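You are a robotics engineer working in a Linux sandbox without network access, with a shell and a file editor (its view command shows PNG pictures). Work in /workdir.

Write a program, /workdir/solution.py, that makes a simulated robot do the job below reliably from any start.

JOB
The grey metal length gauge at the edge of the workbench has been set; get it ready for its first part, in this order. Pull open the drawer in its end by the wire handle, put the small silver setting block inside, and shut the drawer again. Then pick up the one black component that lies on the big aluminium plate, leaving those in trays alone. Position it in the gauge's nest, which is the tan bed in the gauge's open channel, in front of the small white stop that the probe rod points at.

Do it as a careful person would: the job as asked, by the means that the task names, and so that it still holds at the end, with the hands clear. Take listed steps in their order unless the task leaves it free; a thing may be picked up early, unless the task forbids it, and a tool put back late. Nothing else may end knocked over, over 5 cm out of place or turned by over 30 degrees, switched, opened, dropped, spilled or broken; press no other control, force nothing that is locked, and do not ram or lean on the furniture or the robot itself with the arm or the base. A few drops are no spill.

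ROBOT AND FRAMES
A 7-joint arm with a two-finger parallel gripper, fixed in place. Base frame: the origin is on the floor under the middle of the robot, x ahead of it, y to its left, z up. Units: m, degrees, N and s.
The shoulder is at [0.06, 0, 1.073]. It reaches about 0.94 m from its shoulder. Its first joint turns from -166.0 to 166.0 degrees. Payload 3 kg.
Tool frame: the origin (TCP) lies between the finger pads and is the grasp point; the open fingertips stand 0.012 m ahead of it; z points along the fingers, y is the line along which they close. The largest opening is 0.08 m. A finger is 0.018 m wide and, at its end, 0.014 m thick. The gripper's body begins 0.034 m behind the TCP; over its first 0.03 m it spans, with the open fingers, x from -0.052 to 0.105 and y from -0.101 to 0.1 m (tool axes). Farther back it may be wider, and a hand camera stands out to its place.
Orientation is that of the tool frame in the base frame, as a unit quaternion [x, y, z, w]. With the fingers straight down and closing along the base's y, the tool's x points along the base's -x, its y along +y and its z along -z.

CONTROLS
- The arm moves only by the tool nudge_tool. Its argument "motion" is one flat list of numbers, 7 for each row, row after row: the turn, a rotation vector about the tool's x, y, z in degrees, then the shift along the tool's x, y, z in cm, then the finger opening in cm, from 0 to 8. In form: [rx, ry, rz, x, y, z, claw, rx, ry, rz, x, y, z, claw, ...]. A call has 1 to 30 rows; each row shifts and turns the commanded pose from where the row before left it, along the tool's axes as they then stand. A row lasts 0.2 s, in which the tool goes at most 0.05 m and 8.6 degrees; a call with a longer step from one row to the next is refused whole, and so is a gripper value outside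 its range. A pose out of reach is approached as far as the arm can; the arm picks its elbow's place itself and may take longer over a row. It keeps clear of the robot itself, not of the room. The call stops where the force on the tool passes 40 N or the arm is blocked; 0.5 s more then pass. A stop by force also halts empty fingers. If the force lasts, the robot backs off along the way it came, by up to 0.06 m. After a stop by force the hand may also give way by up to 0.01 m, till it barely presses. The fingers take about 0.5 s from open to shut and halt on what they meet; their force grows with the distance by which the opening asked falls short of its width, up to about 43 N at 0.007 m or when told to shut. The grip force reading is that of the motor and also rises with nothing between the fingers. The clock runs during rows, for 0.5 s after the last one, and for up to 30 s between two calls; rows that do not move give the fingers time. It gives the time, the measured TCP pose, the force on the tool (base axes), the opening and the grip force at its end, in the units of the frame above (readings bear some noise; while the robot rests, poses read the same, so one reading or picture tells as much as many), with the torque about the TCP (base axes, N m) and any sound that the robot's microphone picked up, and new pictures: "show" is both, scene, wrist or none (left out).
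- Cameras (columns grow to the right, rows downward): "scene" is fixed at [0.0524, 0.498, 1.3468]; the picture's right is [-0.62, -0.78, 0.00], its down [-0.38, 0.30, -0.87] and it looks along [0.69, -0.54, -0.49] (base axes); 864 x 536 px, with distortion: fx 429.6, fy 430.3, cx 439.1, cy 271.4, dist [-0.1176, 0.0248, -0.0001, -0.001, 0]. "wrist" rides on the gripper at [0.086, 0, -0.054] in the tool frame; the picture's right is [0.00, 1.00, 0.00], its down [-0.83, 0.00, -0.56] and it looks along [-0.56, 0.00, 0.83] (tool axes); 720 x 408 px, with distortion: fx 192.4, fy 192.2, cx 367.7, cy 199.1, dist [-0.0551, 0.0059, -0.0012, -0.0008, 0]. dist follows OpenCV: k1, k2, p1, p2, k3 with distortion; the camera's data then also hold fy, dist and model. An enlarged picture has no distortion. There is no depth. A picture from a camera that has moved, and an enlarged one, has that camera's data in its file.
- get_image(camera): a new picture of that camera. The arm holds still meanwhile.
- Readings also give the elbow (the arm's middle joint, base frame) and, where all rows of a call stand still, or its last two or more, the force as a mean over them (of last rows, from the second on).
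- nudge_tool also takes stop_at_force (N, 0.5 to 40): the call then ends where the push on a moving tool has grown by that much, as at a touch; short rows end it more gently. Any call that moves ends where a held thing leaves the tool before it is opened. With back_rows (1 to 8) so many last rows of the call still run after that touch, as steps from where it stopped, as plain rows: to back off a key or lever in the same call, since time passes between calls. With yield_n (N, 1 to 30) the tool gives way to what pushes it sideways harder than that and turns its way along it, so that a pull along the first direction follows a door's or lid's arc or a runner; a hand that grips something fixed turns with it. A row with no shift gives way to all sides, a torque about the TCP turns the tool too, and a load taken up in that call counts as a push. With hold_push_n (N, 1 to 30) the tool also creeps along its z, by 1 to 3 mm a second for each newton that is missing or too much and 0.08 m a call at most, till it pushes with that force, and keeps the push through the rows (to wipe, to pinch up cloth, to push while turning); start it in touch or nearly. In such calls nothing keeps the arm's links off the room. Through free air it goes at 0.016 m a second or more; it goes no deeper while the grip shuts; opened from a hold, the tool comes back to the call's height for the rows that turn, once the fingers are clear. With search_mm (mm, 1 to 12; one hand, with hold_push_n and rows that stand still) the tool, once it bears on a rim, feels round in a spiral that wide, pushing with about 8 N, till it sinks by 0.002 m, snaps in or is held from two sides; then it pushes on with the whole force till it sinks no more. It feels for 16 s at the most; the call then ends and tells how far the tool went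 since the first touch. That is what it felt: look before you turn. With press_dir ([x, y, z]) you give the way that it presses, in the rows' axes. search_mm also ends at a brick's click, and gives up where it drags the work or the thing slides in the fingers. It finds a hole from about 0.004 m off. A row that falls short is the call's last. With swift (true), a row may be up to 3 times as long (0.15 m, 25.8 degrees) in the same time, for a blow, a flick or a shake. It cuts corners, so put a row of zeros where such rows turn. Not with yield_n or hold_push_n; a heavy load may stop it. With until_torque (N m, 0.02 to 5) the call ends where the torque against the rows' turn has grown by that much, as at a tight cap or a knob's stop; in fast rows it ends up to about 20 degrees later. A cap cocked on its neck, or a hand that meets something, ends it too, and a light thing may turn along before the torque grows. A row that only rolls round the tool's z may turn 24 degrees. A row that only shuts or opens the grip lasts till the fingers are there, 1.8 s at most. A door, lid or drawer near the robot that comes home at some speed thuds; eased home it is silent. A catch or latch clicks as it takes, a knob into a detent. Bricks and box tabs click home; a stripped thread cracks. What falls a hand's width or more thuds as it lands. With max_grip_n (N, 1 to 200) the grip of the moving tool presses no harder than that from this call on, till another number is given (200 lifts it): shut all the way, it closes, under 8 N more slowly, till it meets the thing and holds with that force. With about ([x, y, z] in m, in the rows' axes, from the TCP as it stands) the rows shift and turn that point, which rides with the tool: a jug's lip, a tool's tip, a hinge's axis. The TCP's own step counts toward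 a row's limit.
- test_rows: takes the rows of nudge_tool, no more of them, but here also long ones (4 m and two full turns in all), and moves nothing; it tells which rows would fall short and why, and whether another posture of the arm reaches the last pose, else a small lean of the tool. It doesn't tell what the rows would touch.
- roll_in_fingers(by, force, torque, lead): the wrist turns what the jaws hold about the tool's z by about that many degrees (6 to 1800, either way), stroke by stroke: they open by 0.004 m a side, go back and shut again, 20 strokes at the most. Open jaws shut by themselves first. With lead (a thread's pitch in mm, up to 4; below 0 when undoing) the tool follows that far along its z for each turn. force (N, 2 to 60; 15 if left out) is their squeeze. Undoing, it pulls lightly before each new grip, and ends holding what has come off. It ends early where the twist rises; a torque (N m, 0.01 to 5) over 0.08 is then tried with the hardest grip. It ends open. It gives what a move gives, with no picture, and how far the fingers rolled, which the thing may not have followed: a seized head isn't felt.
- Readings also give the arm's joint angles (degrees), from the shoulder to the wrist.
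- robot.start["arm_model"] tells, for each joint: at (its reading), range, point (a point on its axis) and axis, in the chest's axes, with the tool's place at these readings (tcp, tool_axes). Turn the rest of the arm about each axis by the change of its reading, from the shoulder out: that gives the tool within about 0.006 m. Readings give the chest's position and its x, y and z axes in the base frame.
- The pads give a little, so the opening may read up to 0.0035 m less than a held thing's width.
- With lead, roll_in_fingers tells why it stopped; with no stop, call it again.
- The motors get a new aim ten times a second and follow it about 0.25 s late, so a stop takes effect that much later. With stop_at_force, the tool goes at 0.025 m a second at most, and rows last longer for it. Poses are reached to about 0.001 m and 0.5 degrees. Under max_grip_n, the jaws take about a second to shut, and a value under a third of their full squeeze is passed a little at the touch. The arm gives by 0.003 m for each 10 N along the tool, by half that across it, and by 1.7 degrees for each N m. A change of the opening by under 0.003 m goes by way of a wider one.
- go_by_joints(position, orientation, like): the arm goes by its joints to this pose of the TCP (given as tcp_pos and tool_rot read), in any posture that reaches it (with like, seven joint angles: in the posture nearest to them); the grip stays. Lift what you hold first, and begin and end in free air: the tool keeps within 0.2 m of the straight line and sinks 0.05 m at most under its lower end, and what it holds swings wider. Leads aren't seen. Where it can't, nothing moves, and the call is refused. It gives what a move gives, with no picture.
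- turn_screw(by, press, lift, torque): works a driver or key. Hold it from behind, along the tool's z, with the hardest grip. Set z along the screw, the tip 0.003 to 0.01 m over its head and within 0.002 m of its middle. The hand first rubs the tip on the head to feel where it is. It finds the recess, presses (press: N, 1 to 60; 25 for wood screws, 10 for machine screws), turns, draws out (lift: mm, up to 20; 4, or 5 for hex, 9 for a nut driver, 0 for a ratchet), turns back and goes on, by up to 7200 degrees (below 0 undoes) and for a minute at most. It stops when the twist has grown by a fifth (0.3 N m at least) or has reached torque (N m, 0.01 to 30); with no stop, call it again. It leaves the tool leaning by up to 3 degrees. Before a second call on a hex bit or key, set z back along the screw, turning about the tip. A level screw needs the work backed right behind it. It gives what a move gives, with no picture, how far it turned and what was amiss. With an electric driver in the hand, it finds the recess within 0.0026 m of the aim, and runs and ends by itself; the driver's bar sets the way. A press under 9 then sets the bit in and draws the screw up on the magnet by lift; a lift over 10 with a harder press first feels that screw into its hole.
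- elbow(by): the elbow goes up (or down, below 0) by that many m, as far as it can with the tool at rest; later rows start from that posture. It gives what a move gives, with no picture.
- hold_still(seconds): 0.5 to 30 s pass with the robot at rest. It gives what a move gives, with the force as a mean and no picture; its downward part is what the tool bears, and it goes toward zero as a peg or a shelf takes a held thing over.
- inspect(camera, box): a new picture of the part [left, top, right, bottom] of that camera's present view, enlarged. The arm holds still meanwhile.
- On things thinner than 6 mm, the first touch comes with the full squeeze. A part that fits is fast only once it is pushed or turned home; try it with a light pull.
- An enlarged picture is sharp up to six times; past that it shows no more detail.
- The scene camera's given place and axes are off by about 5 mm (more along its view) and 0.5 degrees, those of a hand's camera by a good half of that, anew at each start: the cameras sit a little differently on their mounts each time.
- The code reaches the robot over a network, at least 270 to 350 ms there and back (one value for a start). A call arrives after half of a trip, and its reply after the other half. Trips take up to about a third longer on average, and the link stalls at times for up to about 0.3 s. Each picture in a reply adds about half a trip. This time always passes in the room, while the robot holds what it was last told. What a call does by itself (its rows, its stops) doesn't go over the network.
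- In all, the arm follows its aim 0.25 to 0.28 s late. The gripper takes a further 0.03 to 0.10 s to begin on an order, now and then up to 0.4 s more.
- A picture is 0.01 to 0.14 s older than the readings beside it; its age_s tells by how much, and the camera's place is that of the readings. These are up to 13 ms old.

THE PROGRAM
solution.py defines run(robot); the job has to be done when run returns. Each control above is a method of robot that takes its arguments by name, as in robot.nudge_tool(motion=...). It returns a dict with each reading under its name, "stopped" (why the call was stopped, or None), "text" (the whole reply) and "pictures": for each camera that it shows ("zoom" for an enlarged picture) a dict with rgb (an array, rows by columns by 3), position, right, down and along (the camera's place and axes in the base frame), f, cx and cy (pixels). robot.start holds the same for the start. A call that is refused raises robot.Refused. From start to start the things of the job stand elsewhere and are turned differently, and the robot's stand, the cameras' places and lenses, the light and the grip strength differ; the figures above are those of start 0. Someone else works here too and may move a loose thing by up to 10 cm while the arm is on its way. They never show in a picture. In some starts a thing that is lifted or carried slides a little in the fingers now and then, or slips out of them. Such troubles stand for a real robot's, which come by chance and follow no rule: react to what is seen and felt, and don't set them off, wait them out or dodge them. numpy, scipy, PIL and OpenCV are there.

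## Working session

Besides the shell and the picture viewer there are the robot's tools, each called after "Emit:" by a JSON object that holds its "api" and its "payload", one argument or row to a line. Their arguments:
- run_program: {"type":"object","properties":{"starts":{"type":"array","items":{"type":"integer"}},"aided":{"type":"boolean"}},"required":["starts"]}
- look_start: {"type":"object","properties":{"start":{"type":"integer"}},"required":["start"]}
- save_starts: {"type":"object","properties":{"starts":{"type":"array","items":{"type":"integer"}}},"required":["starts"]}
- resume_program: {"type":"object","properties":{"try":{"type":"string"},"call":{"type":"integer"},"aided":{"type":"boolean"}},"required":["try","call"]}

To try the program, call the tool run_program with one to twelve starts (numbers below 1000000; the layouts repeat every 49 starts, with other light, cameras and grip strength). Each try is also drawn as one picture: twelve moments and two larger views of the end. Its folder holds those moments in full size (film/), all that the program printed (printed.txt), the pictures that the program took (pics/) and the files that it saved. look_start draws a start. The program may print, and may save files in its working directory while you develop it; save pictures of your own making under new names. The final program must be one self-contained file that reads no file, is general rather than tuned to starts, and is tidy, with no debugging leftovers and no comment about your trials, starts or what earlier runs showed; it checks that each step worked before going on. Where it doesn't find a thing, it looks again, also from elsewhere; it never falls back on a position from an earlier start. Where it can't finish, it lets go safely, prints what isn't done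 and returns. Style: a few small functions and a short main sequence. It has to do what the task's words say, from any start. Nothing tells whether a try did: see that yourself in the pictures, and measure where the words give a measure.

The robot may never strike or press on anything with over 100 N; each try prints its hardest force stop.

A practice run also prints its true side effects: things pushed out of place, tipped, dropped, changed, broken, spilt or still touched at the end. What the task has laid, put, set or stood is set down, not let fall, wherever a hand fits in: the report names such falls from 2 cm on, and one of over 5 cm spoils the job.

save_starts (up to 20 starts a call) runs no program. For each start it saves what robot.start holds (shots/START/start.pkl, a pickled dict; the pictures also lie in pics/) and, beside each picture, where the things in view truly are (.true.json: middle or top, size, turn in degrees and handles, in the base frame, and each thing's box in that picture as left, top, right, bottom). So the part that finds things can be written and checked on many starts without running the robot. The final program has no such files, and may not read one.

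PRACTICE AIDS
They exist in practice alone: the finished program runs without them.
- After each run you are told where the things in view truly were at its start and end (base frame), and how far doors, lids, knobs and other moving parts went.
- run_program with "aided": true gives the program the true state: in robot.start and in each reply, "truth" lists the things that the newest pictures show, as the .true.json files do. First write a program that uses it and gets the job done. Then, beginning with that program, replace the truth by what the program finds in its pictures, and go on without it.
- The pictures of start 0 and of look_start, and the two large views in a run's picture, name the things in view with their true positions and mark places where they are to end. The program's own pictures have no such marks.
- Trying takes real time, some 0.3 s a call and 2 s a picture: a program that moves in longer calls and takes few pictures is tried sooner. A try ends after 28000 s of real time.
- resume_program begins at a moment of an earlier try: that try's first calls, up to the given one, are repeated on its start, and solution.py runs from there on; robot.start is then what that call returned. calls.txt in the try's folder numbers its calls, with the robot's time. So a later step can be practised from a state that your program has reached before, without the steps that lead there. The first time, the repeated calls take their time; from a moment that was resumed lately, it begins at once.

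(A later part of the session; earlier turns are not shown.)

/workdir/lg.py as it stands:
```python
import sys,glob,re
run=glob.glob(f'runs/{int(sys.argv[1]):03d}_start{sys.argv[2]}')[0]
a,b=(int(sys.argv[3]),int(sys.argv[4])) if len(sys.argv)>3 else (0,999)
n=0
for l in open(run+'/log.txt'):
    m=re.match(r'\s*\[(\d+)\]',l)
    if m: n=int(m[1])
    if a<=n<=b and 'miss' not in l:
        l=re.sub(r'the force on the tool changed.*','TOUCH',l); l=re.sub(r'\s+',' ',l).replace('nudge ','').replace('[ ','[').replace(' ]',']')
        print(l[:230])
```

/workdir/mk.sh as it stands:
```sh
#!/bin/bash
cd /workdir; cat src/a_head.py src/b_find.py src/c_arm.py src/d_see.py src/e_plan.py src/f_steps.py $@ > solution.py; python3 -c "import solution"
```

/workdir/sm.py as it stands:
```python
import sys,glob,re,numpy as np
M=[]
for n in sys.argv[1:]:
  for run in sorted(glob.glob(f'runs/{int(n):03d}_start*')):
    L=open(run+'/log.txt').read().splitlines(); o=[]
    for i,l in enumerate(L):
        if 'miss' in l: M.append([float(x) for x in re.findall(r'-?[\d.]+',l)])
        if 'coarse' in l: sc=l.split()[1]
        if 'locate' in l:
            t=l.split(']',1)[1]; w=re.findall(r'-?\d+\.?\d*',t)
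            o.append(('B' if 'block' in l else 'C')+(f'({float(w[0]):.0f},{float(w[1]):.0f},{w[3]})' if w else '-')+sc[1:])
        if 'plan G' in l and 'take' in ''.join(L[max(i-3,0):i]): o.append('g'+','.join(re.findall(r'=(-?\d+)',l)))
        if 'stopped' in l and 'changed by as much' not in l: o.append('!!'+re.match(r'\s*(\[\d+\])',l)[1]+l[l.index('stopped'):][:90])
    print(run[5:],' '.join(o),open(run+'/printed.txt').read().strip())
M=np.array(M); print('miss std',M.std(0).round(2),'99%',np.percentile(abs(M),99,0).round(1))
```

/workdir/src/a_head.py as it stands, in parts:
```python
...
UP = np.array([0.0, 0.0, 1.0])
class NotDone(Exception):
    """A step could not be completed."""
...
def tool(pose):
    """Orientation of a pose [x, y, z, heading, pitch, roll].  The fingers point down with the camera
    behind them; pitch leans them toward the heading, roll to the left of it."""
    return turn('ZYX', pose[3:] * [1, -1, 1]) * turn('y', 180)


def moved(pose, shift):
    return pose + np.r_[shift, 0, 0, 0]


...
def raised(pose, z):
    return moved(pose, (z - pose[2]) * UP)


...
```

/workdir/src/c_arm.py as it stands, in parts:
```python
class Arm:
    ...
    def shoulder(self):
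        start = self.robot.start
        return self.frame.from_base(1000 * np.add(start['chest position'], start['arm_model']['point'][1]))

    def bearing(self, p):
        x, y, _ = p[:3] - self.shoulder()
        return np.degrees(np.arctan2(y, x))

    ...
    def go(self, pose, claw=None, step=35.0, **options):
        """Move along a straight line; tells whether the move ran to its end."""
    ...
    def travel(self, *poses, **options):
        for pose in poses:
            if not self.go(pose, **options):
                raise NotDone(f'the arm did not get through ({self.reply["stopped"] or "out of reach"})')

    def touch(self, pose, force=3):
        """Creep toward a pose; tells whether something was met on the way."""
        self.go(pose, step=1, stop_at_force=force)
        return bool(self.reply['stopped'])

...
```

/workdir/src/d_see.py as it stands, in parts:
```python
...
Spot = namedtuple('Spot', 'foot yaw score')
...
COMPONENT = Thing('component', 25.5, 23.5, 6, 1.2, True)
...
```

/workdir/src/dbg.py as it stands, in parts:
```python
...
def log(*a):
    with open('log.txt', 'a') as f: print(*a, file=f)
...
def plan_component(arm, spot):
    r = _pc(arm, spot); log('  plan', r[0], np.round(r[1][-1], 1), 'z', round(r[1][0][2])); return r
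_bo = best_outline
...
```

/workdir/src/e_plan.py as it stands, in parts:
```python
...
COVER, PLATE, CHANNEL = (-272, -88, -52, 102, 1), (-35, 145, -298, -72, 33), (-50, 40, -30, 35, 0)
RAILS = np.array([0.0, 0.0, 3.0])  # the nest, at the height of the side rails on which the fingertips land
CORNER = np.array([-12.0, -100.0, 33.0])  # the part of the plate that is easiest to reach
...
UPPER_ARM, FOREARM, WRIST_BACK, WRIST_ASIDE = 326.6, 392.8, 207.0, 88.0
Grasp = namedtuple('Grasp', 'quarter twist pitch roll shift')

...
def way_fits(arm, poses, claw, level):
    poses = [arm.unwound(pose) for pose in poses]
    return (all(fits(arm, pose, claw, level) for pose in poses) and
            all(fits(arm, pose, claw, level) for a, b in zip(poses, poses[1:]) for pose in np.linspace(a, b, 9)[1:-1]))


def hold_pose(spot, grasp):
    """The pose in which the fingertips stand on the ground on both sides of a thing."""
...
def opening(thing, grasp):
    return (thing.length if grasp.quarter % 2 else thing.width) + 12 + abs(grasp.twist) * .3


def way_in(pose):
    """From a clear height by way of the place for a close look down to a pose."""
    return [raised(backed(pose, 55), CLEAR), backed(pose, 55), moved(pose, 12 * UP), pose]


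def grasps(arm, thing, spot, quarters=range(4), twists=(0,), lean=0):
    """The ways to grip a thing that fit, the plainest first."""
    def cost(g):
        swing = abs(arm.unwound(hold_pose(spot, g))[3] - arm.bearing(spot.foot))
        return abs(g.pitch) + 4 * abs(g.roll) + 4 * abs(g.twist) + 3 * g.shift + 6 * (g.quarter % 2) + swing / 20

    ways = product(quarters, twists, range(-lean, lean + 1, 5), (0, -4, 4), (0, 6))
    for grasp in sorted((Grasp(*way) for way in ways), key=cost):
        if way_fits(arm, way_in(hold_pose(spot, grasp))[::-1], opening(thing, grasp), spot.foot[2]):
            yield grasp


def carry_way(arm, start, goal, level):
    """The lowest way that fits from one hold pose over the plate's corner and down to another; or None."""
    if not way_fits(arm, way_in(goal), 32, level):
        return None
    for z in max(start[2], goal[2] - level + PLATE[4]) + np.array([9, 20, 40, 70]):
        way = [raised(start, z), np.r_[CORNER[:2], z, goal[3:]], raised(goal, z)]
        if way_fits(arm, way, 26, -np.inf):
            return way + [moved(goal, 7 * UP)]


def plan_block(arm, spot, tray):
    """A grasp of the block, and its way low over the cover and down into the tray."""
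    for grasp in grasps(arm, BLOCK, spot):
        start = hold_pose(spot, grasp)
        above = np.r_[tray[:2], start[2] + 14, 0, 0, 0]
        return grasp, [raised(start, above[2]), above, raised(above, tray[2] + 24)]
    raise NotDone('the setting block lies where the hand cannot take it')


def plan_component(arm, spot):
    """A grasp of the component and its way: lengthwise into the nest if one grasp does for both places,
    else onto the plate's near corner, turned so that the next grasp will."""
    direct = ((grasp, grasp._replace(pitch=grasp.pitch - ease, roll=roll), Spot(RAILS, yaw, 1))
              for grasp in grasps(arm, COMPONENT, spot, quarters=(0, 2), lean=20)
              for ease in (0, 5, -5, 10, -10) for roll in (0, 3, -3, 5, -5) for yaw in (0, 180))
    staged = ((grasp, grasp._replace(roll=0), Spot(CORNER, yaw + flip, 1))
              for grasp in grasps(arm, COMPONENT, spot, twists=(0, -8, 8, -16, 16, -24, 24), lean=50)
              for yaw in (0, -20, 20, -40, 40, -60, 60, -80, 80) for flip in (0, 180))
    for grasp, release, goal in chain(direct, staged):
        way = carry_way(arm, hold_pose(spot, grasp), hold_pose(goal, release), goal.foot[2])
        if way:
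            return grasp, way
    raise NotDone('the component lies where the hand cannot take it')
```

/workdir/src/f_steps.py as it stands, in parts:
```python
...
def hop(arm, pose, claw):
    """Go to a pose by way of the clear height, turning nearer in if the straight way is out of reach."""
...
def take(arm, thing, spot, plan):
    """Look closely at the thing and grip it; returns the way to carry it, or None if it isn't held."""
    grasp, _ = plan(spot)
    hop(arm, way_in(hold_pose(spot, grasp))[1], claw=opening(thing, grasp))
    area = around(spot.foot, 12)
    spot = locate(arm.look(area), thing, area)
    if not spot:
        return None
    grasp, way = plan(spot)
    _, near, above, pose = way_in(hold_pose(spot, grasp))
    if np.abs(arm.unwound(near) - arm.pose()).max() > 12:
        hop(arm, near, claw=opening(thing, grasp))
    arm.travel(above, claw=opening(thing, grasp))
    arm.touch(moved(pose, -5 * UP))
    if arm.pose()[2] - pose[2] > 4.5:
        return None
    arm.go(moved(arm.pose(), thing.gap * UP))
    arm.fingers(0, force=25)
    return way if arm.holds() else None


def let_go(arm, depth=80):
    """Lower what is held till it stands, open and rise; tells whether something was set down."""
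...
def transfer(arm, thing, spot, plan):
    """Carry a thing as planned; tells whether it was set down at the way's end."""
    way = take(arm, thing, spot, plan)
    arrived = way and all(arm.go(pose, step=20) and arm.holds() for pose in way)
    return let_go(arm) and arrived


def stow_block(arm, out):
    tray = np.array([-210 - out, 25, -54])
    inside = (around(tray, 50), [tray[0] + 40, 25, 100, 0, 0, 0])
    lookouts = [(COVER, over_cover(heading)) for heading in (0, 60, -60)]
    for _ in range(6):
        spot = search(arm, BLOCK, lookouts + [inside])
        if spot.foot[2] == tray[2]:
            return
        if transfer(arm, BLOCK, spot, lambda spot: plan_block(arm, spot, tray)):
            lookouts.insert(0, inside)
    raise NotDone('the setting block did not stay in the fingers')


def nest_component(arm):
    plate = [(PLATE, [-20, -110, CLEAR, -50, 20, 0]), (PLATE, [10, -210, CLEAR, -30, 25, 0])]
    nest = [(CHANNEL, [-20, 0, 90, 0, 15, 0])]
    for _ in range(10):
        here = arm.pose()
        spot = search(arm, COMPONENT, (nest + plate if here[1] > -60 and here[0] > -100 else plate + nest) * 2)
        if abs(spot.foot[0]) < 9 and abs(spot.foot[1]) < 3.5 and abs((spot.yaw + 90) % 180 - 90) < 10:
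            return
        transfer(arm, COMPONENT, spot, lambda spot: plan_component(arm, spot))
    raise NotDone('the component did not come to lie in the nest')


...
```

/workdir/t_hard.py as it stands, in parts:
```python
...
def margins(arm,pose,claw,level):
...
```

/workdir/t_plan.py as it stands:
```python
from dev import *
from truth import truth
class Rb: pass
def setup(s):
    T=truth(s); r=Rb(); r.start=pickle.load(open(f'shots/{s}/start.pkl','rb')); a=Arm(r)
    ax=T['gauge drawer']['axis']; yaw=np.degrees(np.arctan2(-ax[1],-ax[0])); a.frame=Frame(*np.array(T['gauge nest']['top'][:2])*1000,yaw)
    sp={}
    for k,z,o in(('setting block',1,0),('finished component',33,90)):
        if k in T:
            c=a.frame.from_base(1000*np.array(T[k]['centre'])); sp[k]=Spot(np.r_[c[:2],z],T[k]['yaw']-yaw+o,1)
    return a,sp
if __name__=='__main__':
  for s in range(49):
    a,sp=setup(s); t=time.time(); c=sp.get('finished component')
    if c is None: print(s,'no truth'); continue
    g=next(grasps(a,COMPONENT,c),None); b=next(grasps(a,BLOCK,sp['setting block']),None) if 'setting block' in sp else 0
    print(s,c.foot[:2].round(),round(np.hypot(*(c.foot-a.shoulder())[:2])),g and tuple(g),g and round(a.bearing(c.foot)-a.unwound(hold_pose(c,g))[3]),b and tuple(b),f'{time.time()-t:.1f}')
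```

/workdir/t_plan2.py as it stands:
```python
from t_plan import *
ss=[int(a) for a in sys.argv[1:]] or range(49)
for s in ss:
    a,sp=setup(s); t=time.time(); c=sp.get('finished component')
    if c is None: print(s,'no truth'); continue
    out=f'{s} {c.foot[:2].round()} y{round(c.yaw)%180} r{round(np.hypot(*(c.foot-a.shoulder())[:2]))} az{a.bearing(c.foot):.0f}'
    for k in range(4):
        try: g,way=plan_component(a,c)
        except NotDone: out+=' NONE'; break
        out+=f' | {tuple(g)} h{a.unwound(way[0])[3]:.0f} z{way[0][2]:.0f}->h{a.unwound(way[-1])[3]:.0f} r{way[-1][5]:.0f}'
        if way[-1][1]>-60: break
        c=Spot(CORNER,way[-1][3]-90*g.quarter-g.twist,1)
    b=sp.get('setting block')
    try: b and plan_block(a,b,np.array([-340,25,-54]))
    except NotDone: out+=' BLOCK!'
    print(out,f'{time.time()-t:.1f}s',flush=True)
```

```bash
cd /workdir && python3 - <<'E'
p='src/e_plan.py'; s=open(p).read()
s=s.replace("Grasp = namedtuple('Grasp', 'quarter twist pitch roll shift')","""# Which side of a thing the hand faces, its turn against that side, its lean, how far it stays short of the
# thing's middle, and how much wider than the thing it opens.
Grasp = namedtuple('Grasp', 'quarter twist pitch roll shift spare')""")
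s=s.replace("+ 12 + abs(grasp.twist) * .3","+ grasp.spare + abs(grasp.twist) * .3")
s=s.replace("""        return abs(g.pitch) + 4 * abs(g.roll) + 4 * abs(g.twist) + 3 * g.shift + 6 * (g.quarter % 2) + swing / 20
""","""        return np.abs(g[1:]) @ [4, 1, 4, 3, -8] + 6 * (g.quarter % 2) + swing / 20
""").replace("(0, -4, 4), (0, 6))","(0, -4, 4), (0, 6), (12, 7))")
s=s.replace("grasp._replace(roll=0), Spot(CORNER","grasp._replace(twist=0, roll=0), Spot(CORNER")
s=s.replace("""    raise NotDone('the component lies where the hand cannot take it')
""",'''

def plan_slide(arm, spot):
    """Poses for the shut fingertips on top of the component, and a short way out toward the open plate."""
    way = np.array([10, -160, PLATE[4]]) - spot.foot
    way *= 45 / np.linalg.norm(way)
    top = Spot(spot.foot + 4 * UP, arm.bearing(spot.foot), 1)
    for roll, shift, lean, twist, side in product((0, 4, -4, 8, -8), (0, 6), range(20, 51, 3),
                                                  range(-40, 41, 5), (1, -1)):
        pose = hold_pose(top, Grasp(1 - side, twist, side * lean, roll, shift, 0))
        if way_fits(arm, [moved(pose, way), *way_in(pose)[::-1]][1:], 0, PLATE[4]) \\
                and way_fits(arm, [pose, moved(pose, way)], 0, PLATE[4]):
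            return pose, way
    raise NotDone('the component lies where the hand cannot get at it')
''')
s=s.replace("[moved(pose, way), *way_in(pose)[::-1]][1:]","way_in(pose)[::-1]")
s=s.replace("    raise NotDone('the setting block lies where the hand cannot take it')\n","")
s=s.replace("start[2] + 14, 0, 0, 0]\n        return grasp, [raised(start, above[2]), above, raised(above, tray[2] + 24)]","start[2] + 11, 0, 0, 0]\n        return grasp, [raised(start, above[2]), np.r_[-250, above[1:]], above, raised(above, tray[2] + 24)]")
open(p,'w').write(s)
p='src/f_steps.py'; s=open(p).read()
s=s.replace("""    grasp, _ = plan(spot)
""","""    if not plan(spot):
        return None
    grasp, _ = plan(spot)
""").replace("""    if not spot:
        return None
    grasp, way""","""    if not spot or not plan(spot):
        return None
    grasp, way""")
s=s.replace("def stow_block(",'''def slide_out(arm, spot):
    """Draw the component a little way out with a fingertip, where there is no room to grip it."""
    pose, way = plan_slide(arm, spot)
    _, near, above, _ = way_in(pose)
    hop(arm, near, claw=0)
    arm.travel(above)
    if arm.touch(moved(pose, -2 * UP)):
        arm.go(moved(arm.pose(), way), step=4, hold_push_n=5, press_dir=tool(pose).inv().apply(-UP).tolist())
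    arm.go(moved(arm.pose(), 12 * UP))
    let_go(arm)


def stow_block(''')
s=s.replace("""        transfer(arm, COMPONENT, spot, lambda spot: plan_component(arm, spot))
""","""        if plan_component(arm, spot):
            transfer(arm, COMPONENT, spot, lambda spot: plan_component(arm, spot))
        else:
            slide_out(arm, spot)
""")
open(p,'w').write(s)
p='src/dbg.py'; s=open(p).read()
s=s.replace("log('  plan', r[0], np.round(r[1][-1], 1), 'z', round(r[1][0][2])); return r","log('  plan', r and (r[0], np.round(r[1][-1], 1), 'z', round(r[1][0][2]))); return r")
open(p,'w').write(s)
p='sm.py'; s=open(p).read(); s=s.replace("'plan G' in l and 'take' in ''.join(L[max(i-3,0):i])","'plan' in l and 'take' in ''.join(L[max(i-3,0):i])"); open(p,'w').write(s)
p='t_plan2.py'; s=open(p).read()
s=s.replace("""        try: g,way=plan_component(a,c)
        except NotDone: out+=' NONE'; break
""","""        r=plan_component(a,c)
        if not r:
            p,w=plan_slide(a,c); out+=f' SLIDE {p[3:].round()}'; c=c._replace(foot=c.foot+w); continue
        g,way=r
""").replace("-g.twist,1)",",1)")
open(p,'w').write(s)
E
./mk.sh src/dbg.py; python3 t_plan2.py 5 12 15 21 41 10
```

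```text
5 [  93. -107.] y52 r908 az-21 SLIDE [154. -38.   0.] | (3, 0, 30, 0, 0, 12) h-38 z57->h-90 r0 | (0, 0, 5, 0, 0, 12) h0 z56->h0 r3 3.0s
12 [ 99. -88.] y44 r917 az-28 SLIDE [127. -44.  -8.] | (3, 0, -35, -4, 0, 12) h134 z59->h90 r0 | (2, 0, 10, 0, 0, 12) h0 z57->h0 r3 3.9s
15 [ 94. -98.] y76 r886 az-26 SLIDE [-46.  29.   0.] | (1, 0, 20, 0, 0, 12) h-14 z56->h-90 r0 | (2, 0, 5, 0, 0, 12) h0 z56->h-0 r3 3.0s
21 [  -9. -122.] y155 r873 az-33 | (0, 0, 25, 0, 0, 12) h-25 z57->h0 r0 | (0, 0, 20, 0, 0, 12) h0 z56->h0 r0 | (0, 0, 20, 0, 0, 12) h0 z56->h0 r0 | (0, 0, 20, 0, 0, 12) h0 z56->h0 r0 4.1s
41 [ -14. -177.] y143 r891 az-33 | (2, 0, 30, 0, 0, 12) h-37 z57->h-0 r0 | (2, 0, 20, 0, 0, 12) h0 z56->h0 r0 | (2, 0, 20, 0, 0, 12) h0 z56->h0 r0 | (2, 0, 20, 0, 0, 12) h0 z56->h0 r0 4.9s
10 [  88. -132.] y127 r894 az-22 | (0, 8, 30, 4, 6, 12) h-45 z59->h0 r0 | (0, 0, 0, 0, 0, 12) h0 z55->h0 r3 1.0s
```

```bash
cd /workdir && sed -i 's/np.r_\[CORNER\[:2\], z, goal\[3:\]\]/np.r_[CORNER[:2], z, goal[3], start[4], goal[5]]/' src/e_plan.py && ./mk.sh src/dbg.py; python3 t_plan2.py 21 41 29
```

```text
21 [  -9. -122.] y155 r873 az-33 | (0, 0, 25, 0, 0, 12) h-25 z57->h0 r0 | (0, 0, 20, 0, 0, 12) h0 z56->h0 r0 | (0, 0, 20, 0, 0, 12) h0 z56->h0 r0 | (0, 0, 20, 0, 0, 12) h0 z56->h0 r0 3.7s
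41 [ -14. -177.] y143 r891 az-33 | (2, 0, 30, 0, 0, 12) h-37 z57->h-0 r0 | (2, 0, 20, 0, 0, 12) h0 z57->h0 r3 0.5s
29 [  -7. -194.] y91 r885 az-38 | (3, 0, 35, -4, 0, 12) h1 z59->h-90 r0 | (0, 0, 10, 0, 0, 12) h0 z57->h0 r3 0.6s
```

Emit:
{"api": "run_program", "payload": {
  "starts": [12,5,15,41],
  "aided": true
}}

```text
start 12: the program ran to its end; ended at 236 s after 120 calls; force stops 0; side effects: none; picture: runs/022_start12/film.png
truly, at the start (base frame, m): gauge drawer middle [0.193, -0.59, 0.79], slid to 0.0 (shut 0.0, open 0.15); setting block middle [0.258, -0.565, 0.837], turned -32.0 degrees; gauge drawer tray top [0.183, -0.581, 0.778], turned -45.0 degrees; finished component middle [0.323, -0.878, 0.868], turned 89.0 degrees; gauge nest top [0.315, -0.746, 0.832], turned -45.0 degrees; steel rod middle [0.273, -0.676, 0.836], turned -45.0 degrees; thin air tube middle [0.393, -0.67, 0.821]; finished component middle [0.134, -0.693, 0.824], turned -45.0 degrees; finished component middle [0.134, -0.693, 0.807], turned -45.0 degrees
truly, at the end (base frame, m): finished component middle [0.315, -0.744, 0.835], turned 45.0 degrees; gauge nest top [0.315, -0.746, 0.832], turned -45.0 degrees; steel rod middle [0.273, -0.676, 0.836], turned -45.0 degrees; gauge probe middle [0.372, -0.803, 0.836], slid to -0.0 (shut 0.0, open 0.036); nylon shim middle [0.453, -0.832, 0.902], turned -45.0 degrees; thin air tube middle [0.393, -0.67, 0.821]; nylon shim middle [0.46, -0.839, 0.902], turned -45.0 degrees; long nylon shim middle [0.442, -0.877, 0.902], turned -45.0 degrees; finished component middle [0.15, -0.771, 0.824], turned -45.0 degrees; finished component middle [0.174, -0.793, 0.807], turned -46.0 degrees; finished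 component middle [0.157, -0.716, 0.807], turned -44.0 degrees; finished component middle [0.127, -0.747, 0.824], turned -46.0 degrees; finished component middle [0.143, -0.824, 0.824], turned -44.0 degrees; blister tray middle [0.082, -0.793, 0.839], turned -45.0 degrees; blister tray middle [0.081, -0.793, 0.822], turned -45.0 degrees; finished component middle [0.113, -0.854, 0.807], turned -44.0 degrees
truly, parts that move: gauge drawer slides from 0 (shut) to 150 (open) mm: 0 at the start, 0 to 130.3 on the way, 0 at the end; reset button slides from 0 (shut) to 4 (open) mm: -0 at the start, -0 to -0 on the way, -0 at the end; gauge button slides from 0 (shut) to 4 (open) mm: -0 at the start, -0 to -0 on the way, -0 at the end; nip button slides from 0 (shut) to 4 (open) mm: -0 at the start, -0 to -0 on the way, -0 at the end; bench power switch turns from 0 (shut) to 90 (open) degrees: 90 at the start, 90 to 90 on the way, 90 at the end; gauge probe slides from 0 (shut) to 36 (open) mm: -0 at the start, -0 to -0 on the way, -0 at the end; second far bristle tips slides from 0 (shut) to 28 (open) mm: -0 at the start, -0 to -0 on the way, -0 at the end

start 5: the program ran to its end; ended at 215 s after 112 calls; force stops 0; side effects: none; picture: runs/022_start5/film.png
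truly, at the start (base frame, m): gauge drawer middle [0.59, 0.263, 0.79], slid to 0.0 (shut 0.0, open 0.15); setting block middle [0.621, 0.252, 0.837], turned 100.0 degrees; finished component middle [0.887, 0.375, 0.868], turned 7.0 degrees; gauge nest top [0.746, 0.385, 0.832], turned 45.0 degrees; finished component middle [0.693, 0.205, 0.824], turned 45.0 degrees; steel rod middle [0.676, 0.343, 0.836], turned 45.0 degrees; finished component middle [0.7, 0.151, 0.824], turned 44.0 degrees; finished component middle [0.693, 0.204, 0.807], turned 45.0 degrees; finished component middle [0.724, 0.174, 0.824], turned 46.0 degrees; finished component middle [0.716, 0.228, 0.807], turned 46.0 degrees; finished component middle [0.731, 0.12, 0.824], turned 46.0 degrees; finished component middle [0.747, 0.197, 0.824], turned 44.0 degrees; reset button middle [0.589, -0.072, 0.837], slid to -0.0 (shut 0.0, open 0.004); finished component middle [0.754, 0.144, 0.824], turned 43.0 degrees; gauge button middle [0.554, -0.106, 0.837], slid to -0.0 (shut 0.0, open 0.004); finished component middle [0.771, 0.221, 0.824], turned 45.0 degrees
truly, at the end (base frame, m): gauge drawer middle [0.59, 0.263, 0.79], slid to -0.0 (shut 0.0, open 0.15); finished component middle [0.746, 0.387, 0.835], turned -45.0 degrees; gauge nest top [0.746, 0.385, 0.832], turned 45.0 degrees; steel rod middle [0.676, 0.343, 0.836], turned 45.0 degrees; gauge probe middle [0.803, 0.443, 0.836], slid to -0.0 (shut 0.0, open 0.036); thin air tube middle [0.67, 0.464, 0.821]; long nylon shim middle [0.877, 0.513, 0.902], turned 45.0 degrees; finished component middle [0.771, 0.221, 0.824], turned 45.0 degrees; finished component middle [0.793, 0.244, 0.807], turned 44.0 degrees; finished component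 middle [0.716, 0.228, 0.807], turned 46.0 degrees; finished component middle [0.693, 0.205, 0.824], turned 45.0 degrees; finished component middle [0.747, 0.197, 0.824], turned 44.0 degrees; finished component middle [0.824, 0.213, 0.824], turned 46.0 degrees; finished component middle [0.693, 0.204, 0.807], turned 45.0 degrees; finished component middle [0.724, 0.174, 0.824], turned 46.0 degrees; blister tray middle [0.793, 0.153, 0.839], turned 45.0 degrees
truly, parts that move: gauge drawer slides from 0 (shut) to 150 (open) mm: 0 at the start, 0 to 129.4 on the way, -0 at the end; reset button slides from 0 (shut) to 4 (open) mm: -0 at the start, -0 to -0 on the way, -0 at the end; gauge button slides from 0 (shut) to 4 (open) mm: -0 at the start, -0 to -0 on the way, -0 at the end; nip button slides from 0 (shut) to 4 (open) mm: -0 at the start, -0 to -0 on the way, -0 at the end; bench power switch turns from 0 (shut) to 90 (open) degrees: 90 at the start, 90 to 90 on the way, 90 at the end; second far bristle tips slides from 0 (shut) to 28 (open) mm: -0 at the start, -0 to -0 on the way, -0 at the end; gauge probe slides from 0 (shut) to 36 (open) mm: -0 at the start, -0 to -0 on the way, -0 at the end

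start 15: the program ran to its end; ended at 225 s after 115 calls; force stops 0; side effects: none; picture: runs/022_start15/film.png
truly, at the start (base frame, m): gauge drawer middle [0.331, 0.504, 0.79], slid to 0.0 (shut 0.0, open 0.15); setting block middle [0.366, 0.47, 0.837], turned 154.0 degrees; finished component middle [0.453, 0.794, 0.868], turned -104.0 degrees; gauge nest top [0.355, 0.7, 0.832], turned 90.0 degrees; finished component middle [0.446, 0.535, 0.824], turned 90.0 degrees; finished component middle [0.488, 0.502, 0.824], turned 89.0 degrees; steel rod middle [0.336, 0.621, 0.836], turned 90.0 degrees; finished component middle [0.446, 0.535, 0.807], turned 90.0 degrees; finished component middle [0.489, 0.535, 0.824], turned 91.0 degrees; finished component middle [0.446, 0.568, 0.807], turned 91.0 degrees; finished component middle [0.489, 0.568, 0.824], turned 89.0 degrees; finished component middle [0.531, 0.502, 0.824], turned 91.0 degrees; finished component middle [0.532, 0.535, 0.824], turned 88.0 degrees; finished component middle [0.489, 0.601, 0.824], turned 90.0 degrees; finished component middle [0.574, 0.503, 0.841], turned 89.0 degrees; blister tray middle [0.552, 0.568, 0.839], turned 90.0 degrees
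truly, at the end (base frame, m): gauge drawer middle [0.331, 0.504, 0.79], slid to -0.0 (shut 0.0, open 0.15); finished component middle [0.355, 0.701, 0.835], turned 180.0 degrees; gauge nest top [0.355, 0.7, 0.832], turned 90.0 degrees; steel rod middle [0.336, 0.621, 0.836], turned 90.0 degrees; gauge probe middle [0.355, 0.781, 0.836], slid to -0.0 (shut 0.0, open 0.036); thin air tube middle [0.246, 0.702, 0.821]; long nylon shim middle [0.358, 0.883, 0.902], turned 90.0 degrees; finished component middle [0.489, 0.601, 0.824], turned 90.0 degrees; finished component middle [0.488, 0.634, 0.807], turned 89.0 degrees; finished component middle [0.446, 0.568, 0.807], turned 91.0 degrees; finished component middle [0.489, 0.568, 0.824], turned 89.0 degrees; finished component middle [0.532, 0.634, 0.824], turned 91.0 degrees; blister tray middle [0.552, 0.568, 0.839], turned 90.0 degrees; blister tray middle [0.553, 0.568, 0.822], turned 90.0 degrees; finished component middle [0.574, 0.634, 0.807], turned 91.0 degrees; blister tray middle [0.553, 0.568, 0.805], turned 90.0 degrees
truly, parts that move: gauge drawer slides from 0 (shut) to 150 (open) mm: 0 at the start, 0 to 130.5 on the way, -0 at the end; reset button slides from 0 (shut) to 4 (open) mm: -0 at the start, -0 to -0 on the way, -0 at the end; gauge button slides from 0 (shut) to 4 (open) mm: -0 at the start, -0 to -0 on the way, -0 at the end; nip button slides from 0 (shut) to 4 (open) mm: -0 at the start, -0 to -0 on the way, -0 at the end; bench power switch turns from 0 (shut) to 90 (open) degrees: 90 at the start, 90 to 90 on the way, 90 at the end; second far bristle tips slides from 0 (shut) to 28 (open) mm: -0 at the start, -0 to -0 on the way, -0 at the end; gauge probe slides from 0 (shut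) to 36 (open) mm: -0 at the start, -0 to -0 on the way, -0 at the end

start 41: the program ran to its end; ended at 183 s after 93 calls; force stops 0; side effects: none; picture: runs/022_start41/film.png
truly, at the start (base frame, m): gauge drawer middle [0.661, 0.193, 0.79], slid to 0.0 (shut 0.0, open 0.15); setting block middle [0.632, 0.143, 0.837], turned -37.0 degrees; finished component middle [0.932, 0.18, 0.868], turned 98.0 degrees; gauge nest top [0.817, 0.315, 0.832], turned 45.0 degrees; reset button middle [0.659, -0.142, 0.837], slid to -0.0 (shut 0.0, open 0.004); gauge button middle [0.625, -0.177, 0.837], slid to -0.0 (shut 0.0, open 0.004); finished component middle [0.771, 0.08, 0.824], turned 44.0 degrees; finished component middle [0.764, 0.134, 0.824], turned 45.0 degrees; nip button middle [0.59, -0.212, 0.837], slid to -0.0 (shut 0.0, open 0.004); finished component middle [0.764, 0.134, 0.807], turned 45.0 degrees; finished component middle [0.794, 0.103, 0.824], turned 46.0 degrees; finished component middle [0.801, 0.05, 0.824], turned 46.0 degrees; finished component middle [0.832, 0.02, 0.841], turned 44.0 degrees; bench power switch middle [0.553, -0.249, 0.84], turned to 90.0 degrees (shut 0.0, open 90.0); finished component middle [0.825, 0.073, 0.824], turned 43.0 degrees; finished component middle [0.787, 0.157, 0.807], turned 46.0 degrees
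truly, at the end (base frame, m): gauge drawer middle [0.661, 0.193, 0.79], slid to -0.0 (shut 0.0, open 0.15); finished component middle [0.813, 0.313, 0.835], turned 136.0 degrees; gauge nest top [0.817, 0.315, 0.832], turned 45.0 degrees; steel rod middle [0.747, 0.273, 0.836], turned 45.0 degrees; gauge probe middle [0.874, 0.372, 0.836], slid to -0.0 (shut 0.0, open 0.036); nylon shim middle [0.903, 0.453, 0.902], turned 45.0 degrees; thin air tube middle [0.741, 0.393, 0.821]; nylon shim middle [0.91, 0.46, 0.902], turned 45.0 degrees; long nylon shim middle [0.948, 0.442, 0.902], turned 45.0 degrees; finished component middle [0.841, 0.15, 0.824], turned 45.0 degrees; finished component middle [0.864, 0.174, 0.807], turned 44.0 degrees; finished component middle [0.787, 0.157, 0.807], turned 46.0 degrees; finished component middle [0.764, 0.134, 0.824], turned 45.0 degrees; finished component middle [0.818, 0.127, 0.824], turned 44.0 degrees; finished component middle [0.895, 0.143, 0.824], turned 46.0 degrees; finished component middle [0.764, 0.134, 0.807], turned 45.0 degrees
truly, parts that move: gauge drawer slides from 0 (shut) to 150 (open) mm: 0 at the start, 0 to 129.4 on the way, -0 at the end; reset button slides from 0 (shut) to 4 (open) mm: -0 at the start, -0 to -0 on the way, -0 at the end; gauge button slides from 0 (shut) to 4 (open) mm: -0 at the start, -0 to -0 on the way, -0 at the end; nip button slides from 0 (shut) to 4 (open) mm: -0 at the start, -0 to -0 on the way, -0 at the end; bench power switch turns from 0 (shut) to 90 (open) degrees: 90 at the start, 90 to 90 on the way, 90 at the end; gauge probe slides from 0 (shut) to 36 (open) mm: -0 at the start, -0 to -0 on the way, -0 at the end; second far bristle tips slides from 0 (shut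) to 28 (open) mm: -0 at the start, -0 to -0 on the way, -0 at the end; second far bristle tuft turns from 0 (shut) to 50 (open) degrees: -0 at the start, -0 to -0 on the way, -0 at the end
```

```bash
cd /workdir && python3 sm.py 22; python3 lg.py 22 12 52 76 | cut -c1-170;  python3 lg.py 22 41 80 95 | cut -c1-170; cat > t_h3.py <<'E'
from t_hard import *
a,sp=setup(21)
print(np.hypot(*a.shoulder()[:2]),a.bearing(np.zeros(3)))
for p in (5,10,15,20):
  for r in (0,3,5,7):
    pose=hold_pose(Spot(RAILS,0,1),Grasp(0,0,p,r,0,12)); print(p,r,[np.round(margins(a,q,32,3)[:2],1) for q in way_in(pose)])
E
python3 t_h3.py
```

```text
022_start12 B(-169,88,13).94 B(-169,88,14).97 B(-340,25,0).78 C(99,-87,41).82 C(68,-110,42).83 C(68,-110,50).94 g1,0,-35,-4,0,12 C(-12,-102,0).91 C(-12,-102,360).98 g0,0,10,0,0,12 C(-1,2,360).89 
022_start15 B(-230,-10,65).88 B-.10 B(-175,55,69).87 B(-175,56,69).82 B(-339,23,0).72 C(95,-97,79).75 C(61,-123,79).77 C(60,-123,76).95 g3,0,25,0,0,12 C(-12,-102,0).85 C(-11,-102,0).98 g0,0,5,0,0,12 C(1,0,360).85 
022_start41 B(-160,-12,102).88 B(-160,-12,102).92 B(-338,25,0).72 C(-14,-176,323).90 C(-15,-177,326).97 g0,0,30,0,0,12 C(-9,-99,0).92 C(-9,-99,0).97 g0,0,20,0,0,12 C(-5,2,360).90 
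022_start5 B(-184,-6,55).93 B(-184,-6,55).90 B(-340,25,0).76 C(92,-108,229).82 C(57,-129,231).86 C(57,-128,229).94 g1,0,30,0,0,12 C(-13,-102,175).94 C(-13,-102,176).99 g2,0,5,0,0,12 C(0,1,180).91 
miss std [0.83 0.96 1.11] 99% [2.3 3.  3.5]
 [52] t103 [-20.3 -109.5 167.6] [-50.3 20.2 0.4] F [-0.8 -0.8 -0.1] w79.6/0 [-62 49 -25 65 17 50 11] 
 [53] t104 [-20.3 -109.3 165.5] [-50.2 20.3 0.2] F [-0.1 -0.8 -0.2] w79.6/0 [-62 50 -25 65 16 50 11] 
 [54] pic 8 search 
 coarse 0.82 [98. -87. 33.] 
 locate component [-35 145 -298 -72 33] (array([98.8, -87. , 33.]), 41, 0.6) 
 plan None 
 [55] t110 [-142.6 -28.5 164.7] [-50.1 20. 0.2] F [-0.2 -0.9 -0.4] w79.6/0 [-50 21 -30 111 8 31 13] 
 [56] t117 [-109. 27.4 165.8] [116. -39.9 -7.2] F [-0.8 -0.7 0.5] w79.6/0 [-56 18 -20 118 -51 12 -99] 
 [57] t118 [-105.5 30.8 165.5] [126.9 -44. -7.8] F [-0.7 -0.2 0.8] w79.6/0 [-55 20 -24 118 -62 0 -98] 
 [58] t120 [68.4 -59.3 166.] [126.7 -43.9 -8.1] F [-0.4 0. 0.1] w0.0/18 [-75 51 3 67 -34 21 -132] 
 [59] t122 [68.4 -59.6 97.4] [126.6 -44.2 -8.2] F [-0.2 -1.1 1.2] w0.0/18 [-74 57 0 66 -36 15 -128] 
 [60] t123 [96.8 -85.8 68.3] [126.6 -43.8 -8.1] F [-0.5 -0.2 -0.7] w0.0/18 [-75 74 5 40 -31 24 -137] 
 [61] t126 [96.8 -85.9 55.4] [126.7 -44. -8.1] F [0. 0.4 0.4] w0.0/18 [-75 77 4 38 -30 24 -138] stopped in row 14: TOUCH 
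 [62] t130 [62.1 -113.8 54.7] [127. -44.1 -7.7] F [1.6 -0.6 5.4] w0.0/18 [-79 68 3 53 -33 17 -136] 
 [63] t131 [61.8 -114. 62.8] [127.1 -44.1 -7.6] F [-0.3 -0.5 0.5] w0.0/18 [-79 67 4 54 -32 17 -136] 
 [64] t132 [61.9 -113.9 63.1] [127.1 -44.1 -7.6] F [0.4 -0.2 -0.2] w30.2/0 [-79 67 4 54 -32 17 -136] 
 [65] t134 [61.2 -113.3 74.2] [127.1 -44. -7.5] F [0.1 -0.7 0.3] w30.2/0 [-79 66 4 55 -33 18 -136] 
 [66] t135 [33.4 -87.9 101.5] [127.1 -44.1 -7.6] F [0.2 0.4 0.1] w30.2/0 [-77 53 0 73 -36 12 -130] 
 [67] t136 [32.8 -86.7 163.2] [127.2 -43.9 -7.3] F [0.2 -0.9 1.] w30.2/0 [-79 47 4 75 -34 17 -134] 
 [68] t138 [-121.9 3. 160.9] [126.9 -44.4 -7.9] F [-0.2 -0.1 0.] w30.2/0 [-56 21 -28 118 -60 -4 -102] 
 [69] t145 [-140.4 -27.8 164.6] [-39. 15.7 -0.4] F [-0.1 0.4 -0.3] w30.2/0 [-52 22 -28 108 13 38 -3] 
 [70] t146 [-141.1 -30.3 165.] [-50.1 19.9 0.2] F [-0.4 -0.3 0.8] w30.2/0 [-47 22 -32 110 11 32 11] 
 [71] t148 [-19.1 -111.4 165.8] [-49.9 19.7 -0.3] F [0. 0.9 1.2] w79.8/0 [-62 51 -26 62 17 52 11] 
 [72] t149 [-19.5 -110.4 164.1] [-49.9 19.9 -0.3] F [0. 0.6 -0.4] w79.8/0 [-62 50 -26 64 17 51 10] 
 [73] pic 9 search 
 coarse 0.83 [68. -110. 33.] 
 locate component [-35 145 -298 -72 33] (array([68.5, -110.5, 33.]), 42, 0.6) 
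 plan (Grasp(quarter=3, twist=0, pitch=35, roll=4, shift=6, spare=12), array([-12. , -94.5, 55. , 270. , 35. , 0.]), 'z', 59) 
 plan (Grasp(quarter=3, twist=0, pitch=35, roll=4, shift=6, spare=12), array([-12. , -94.5, 55. , 270. , 35. , 0.]), 'z', 59) 
 plan (Grasp(quarter=3, twist=0, pitch=35, roll=4, shift=6, spare=12), array([-12. , -94.5, 55. , 270. , 35. , 0.]), 'z', 59) 
 [74] t155 [41. -85.9 166.7] [-48.5 35. 4.6] F [-0.2 -0.5 0.1] w37.5/0 [-58 53 -25 66 19 30 11] 
 [75] t156 [40.6 -85.5 94.3] [-48.1 35.2 4.] F [0.1 -0.4 0.] w37.5/0 [-59 58 -23 67 20 24 10] 
 [76] pic 10 take 
 coarse 0.94 [68.5 -110.5 33.] 
 locate component [56. 80. -122. -98. 33.] (array([68.5, -110.2, 33.]), 50, 0.82) 
 plan (Grasp(quarter=1, twist=0, pitch=-35, roll=-4, shift=0, spare=12), array([-12. , -100.5, 55. , 90. , -35. , 0.]), 'z', 59) 
 plan (Grasp(quarter=1, twist=0, pitch=-35, roll=-4, shift=0, spare=12), array([-12. , -100.5, 55. , 90. , -35. , 0.]), 'z', 59) 
 [80] t163 [-7.6 -98.1 48.6] [0.2 19.9 0.1] F [-1. 0.6 -0.3] w23.0/22 [8 68 15 45 -4 51 -32] 
 [81] t164 [-6.8 -100.4 57.5] [0.2 19.9 0.1] F [-0.3 -0.4 0.4] w23.0/21 [8 68 15 44 -4 52 -32] 
 [82] t165 [-11.5 -100.5 56.7] [-0.2 20.5 2.9] F [0.1 0.3 0.7] w23.0/22 [6 68 17 45 -2 53 -33] 
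 [83] t167 [-0.3 -0.9 57.1] [-0.2 9.6 3.2] F [-0.1 0. -0.9] w23.0/22 [14 63 14 50 -6 61 -23] 
 [84] t169 [-1.2 0.3 24.7] [-0. 9.9 2.6] F [0.5 0.3 -0.5] w23.0/23 [15 64 13 52 -6 57 -23] 
 [85] t171 [0.4 0.5 17.6] [-0. 10. 2.6] F [-0.4 0. -0.5] w23.0/22 [15 66 13 51 -6 56 -23] stopped in row 9: TOUCH 
 [86] t173 [0.4 0.5 17.6] [-0. 10. 2.6] F [-0.3 -0.5 0.6] w30.0/0 [15 66 13 51 -6 56 -23] 
 [87] t174 [-0.4 2.2 27.9] [-0. 9.9 2.6] F [-0.3 0.2 -0.1] w30.0/0 [15 64 13 52 -6 57 -22] 
 [88] t176 [-9.3 -1.9 72.3] [-0. 10. 2.6] F [0. 0.6 0.5] w30.0/0 [14 58 14 56 -6 58 -23] 
 [89] t177 [-8. 0. 164.4] [-0. 9.9 2.6] F [0.9 0.5 -0.3] w30.0/0 [14 54 14 50 -5 69 -22] 
 [90] t179 [-19.5 -0.6 164.3] [0.1 15.5 0.2] F [-0.6 -0.1 -0.3] w79.9/0 [11 45 14 68 -5 54 -22] 
 [91] t180 [-19.8 -2.9 92.7] [0.2 14.8 -0.2] F [-0.2 -0.3 0.5] w79.9/0 [12 50 14 70 -6 48 -22] 
 [92] pic 12 search 
 coarse 0.90 [-4. 2. 0.] 
 locate component [-50 40 -30 35 0] (array([-5. , 1.8, 0.]), 360, 0.77) 
 [93] t183 [-20.2 -3.7 163.3] [0.1 14.8 -0.1] F [0. -0.8 0.6] w79.9/0 [12 45 14 67 -5 55 -22] 
820.7033629759293 -25.62212441004827
5 0 [array([-3.8, 86.3]), array([ 6.2, 23.8]), array([2.3, 7.9]), array([2. , 0.2])]
5 3 [array([-10.1, -99. ]), array([-0. , 23.5]), array([-2.4,  7.3]), array([-2.6,  3.9])]
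5 5 [array([-14.4, -99. ]), array([-4.3, 23.2]), array([-5.6,  6.8]), array([ -5.8, -99. ])]
5 7 [array([-18.8, -99. ]), array([ -8.7, -99. ]), array([ -8.9, -99. ]), array([ -9.1, -99. ])]
10 0 [array([16.7, 85.6]), array([25.7, 23.2]), array([17.1,  7.6]), array([16.6, -0.9])]
10 3 [array([10.4, 84.1]), array([19.5, 22.9]), array([12.5,  7. ]), array([12.1,  3.6])]
10 5 [array([ 6. , 83.1]), array([15.3, 22.6]), array([9.4, 6.5]), array([9. , 2.9])]
10 7 [array([ 1.6, 82.1]), array([10.9, 22.3]), array([6.1, 6.1]), array([5.7, 2.3])]
15 0 [array([36.5, 85.1]), array([44.3, 22.1]), array([31. ,  7.1]), array([30.3, -1.3])]
15 3 [array([30.1, 83.6]), array([38.2, 21.9]), array([26.6,  6.5]), array([26. ,  2.5])]
15 5 [array([25.8, 82.6]), array([33.9, 21.6]), array([23.4,  6.1]), array([22.9,  2.3])]
15 7 [array([21.3, 81.6]), array([29.5, 21.3]), array([20.2,  5.7]), array([19.6,  1.7])]
20 0 [array([55.3, 84.6]), array([61.8, 20.7]), array([43.7,  6.4]), array([42.9, -1.3])]
20 3 [array([49.1, 83.2]), array([55.7, 20.5]), array([39.5,  5.8]), array([38.6,  0.6])]
20 5 [array([44.7, 82.2]), array([51.5, 20.3]), array([36.4,  5.5]), array([35.7,  1.5])]
20 7 [array([40.1, 81.3]), array([47.1, 20. ]), array([33.3,  5.1]), array([32.5,  0.9])]
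```

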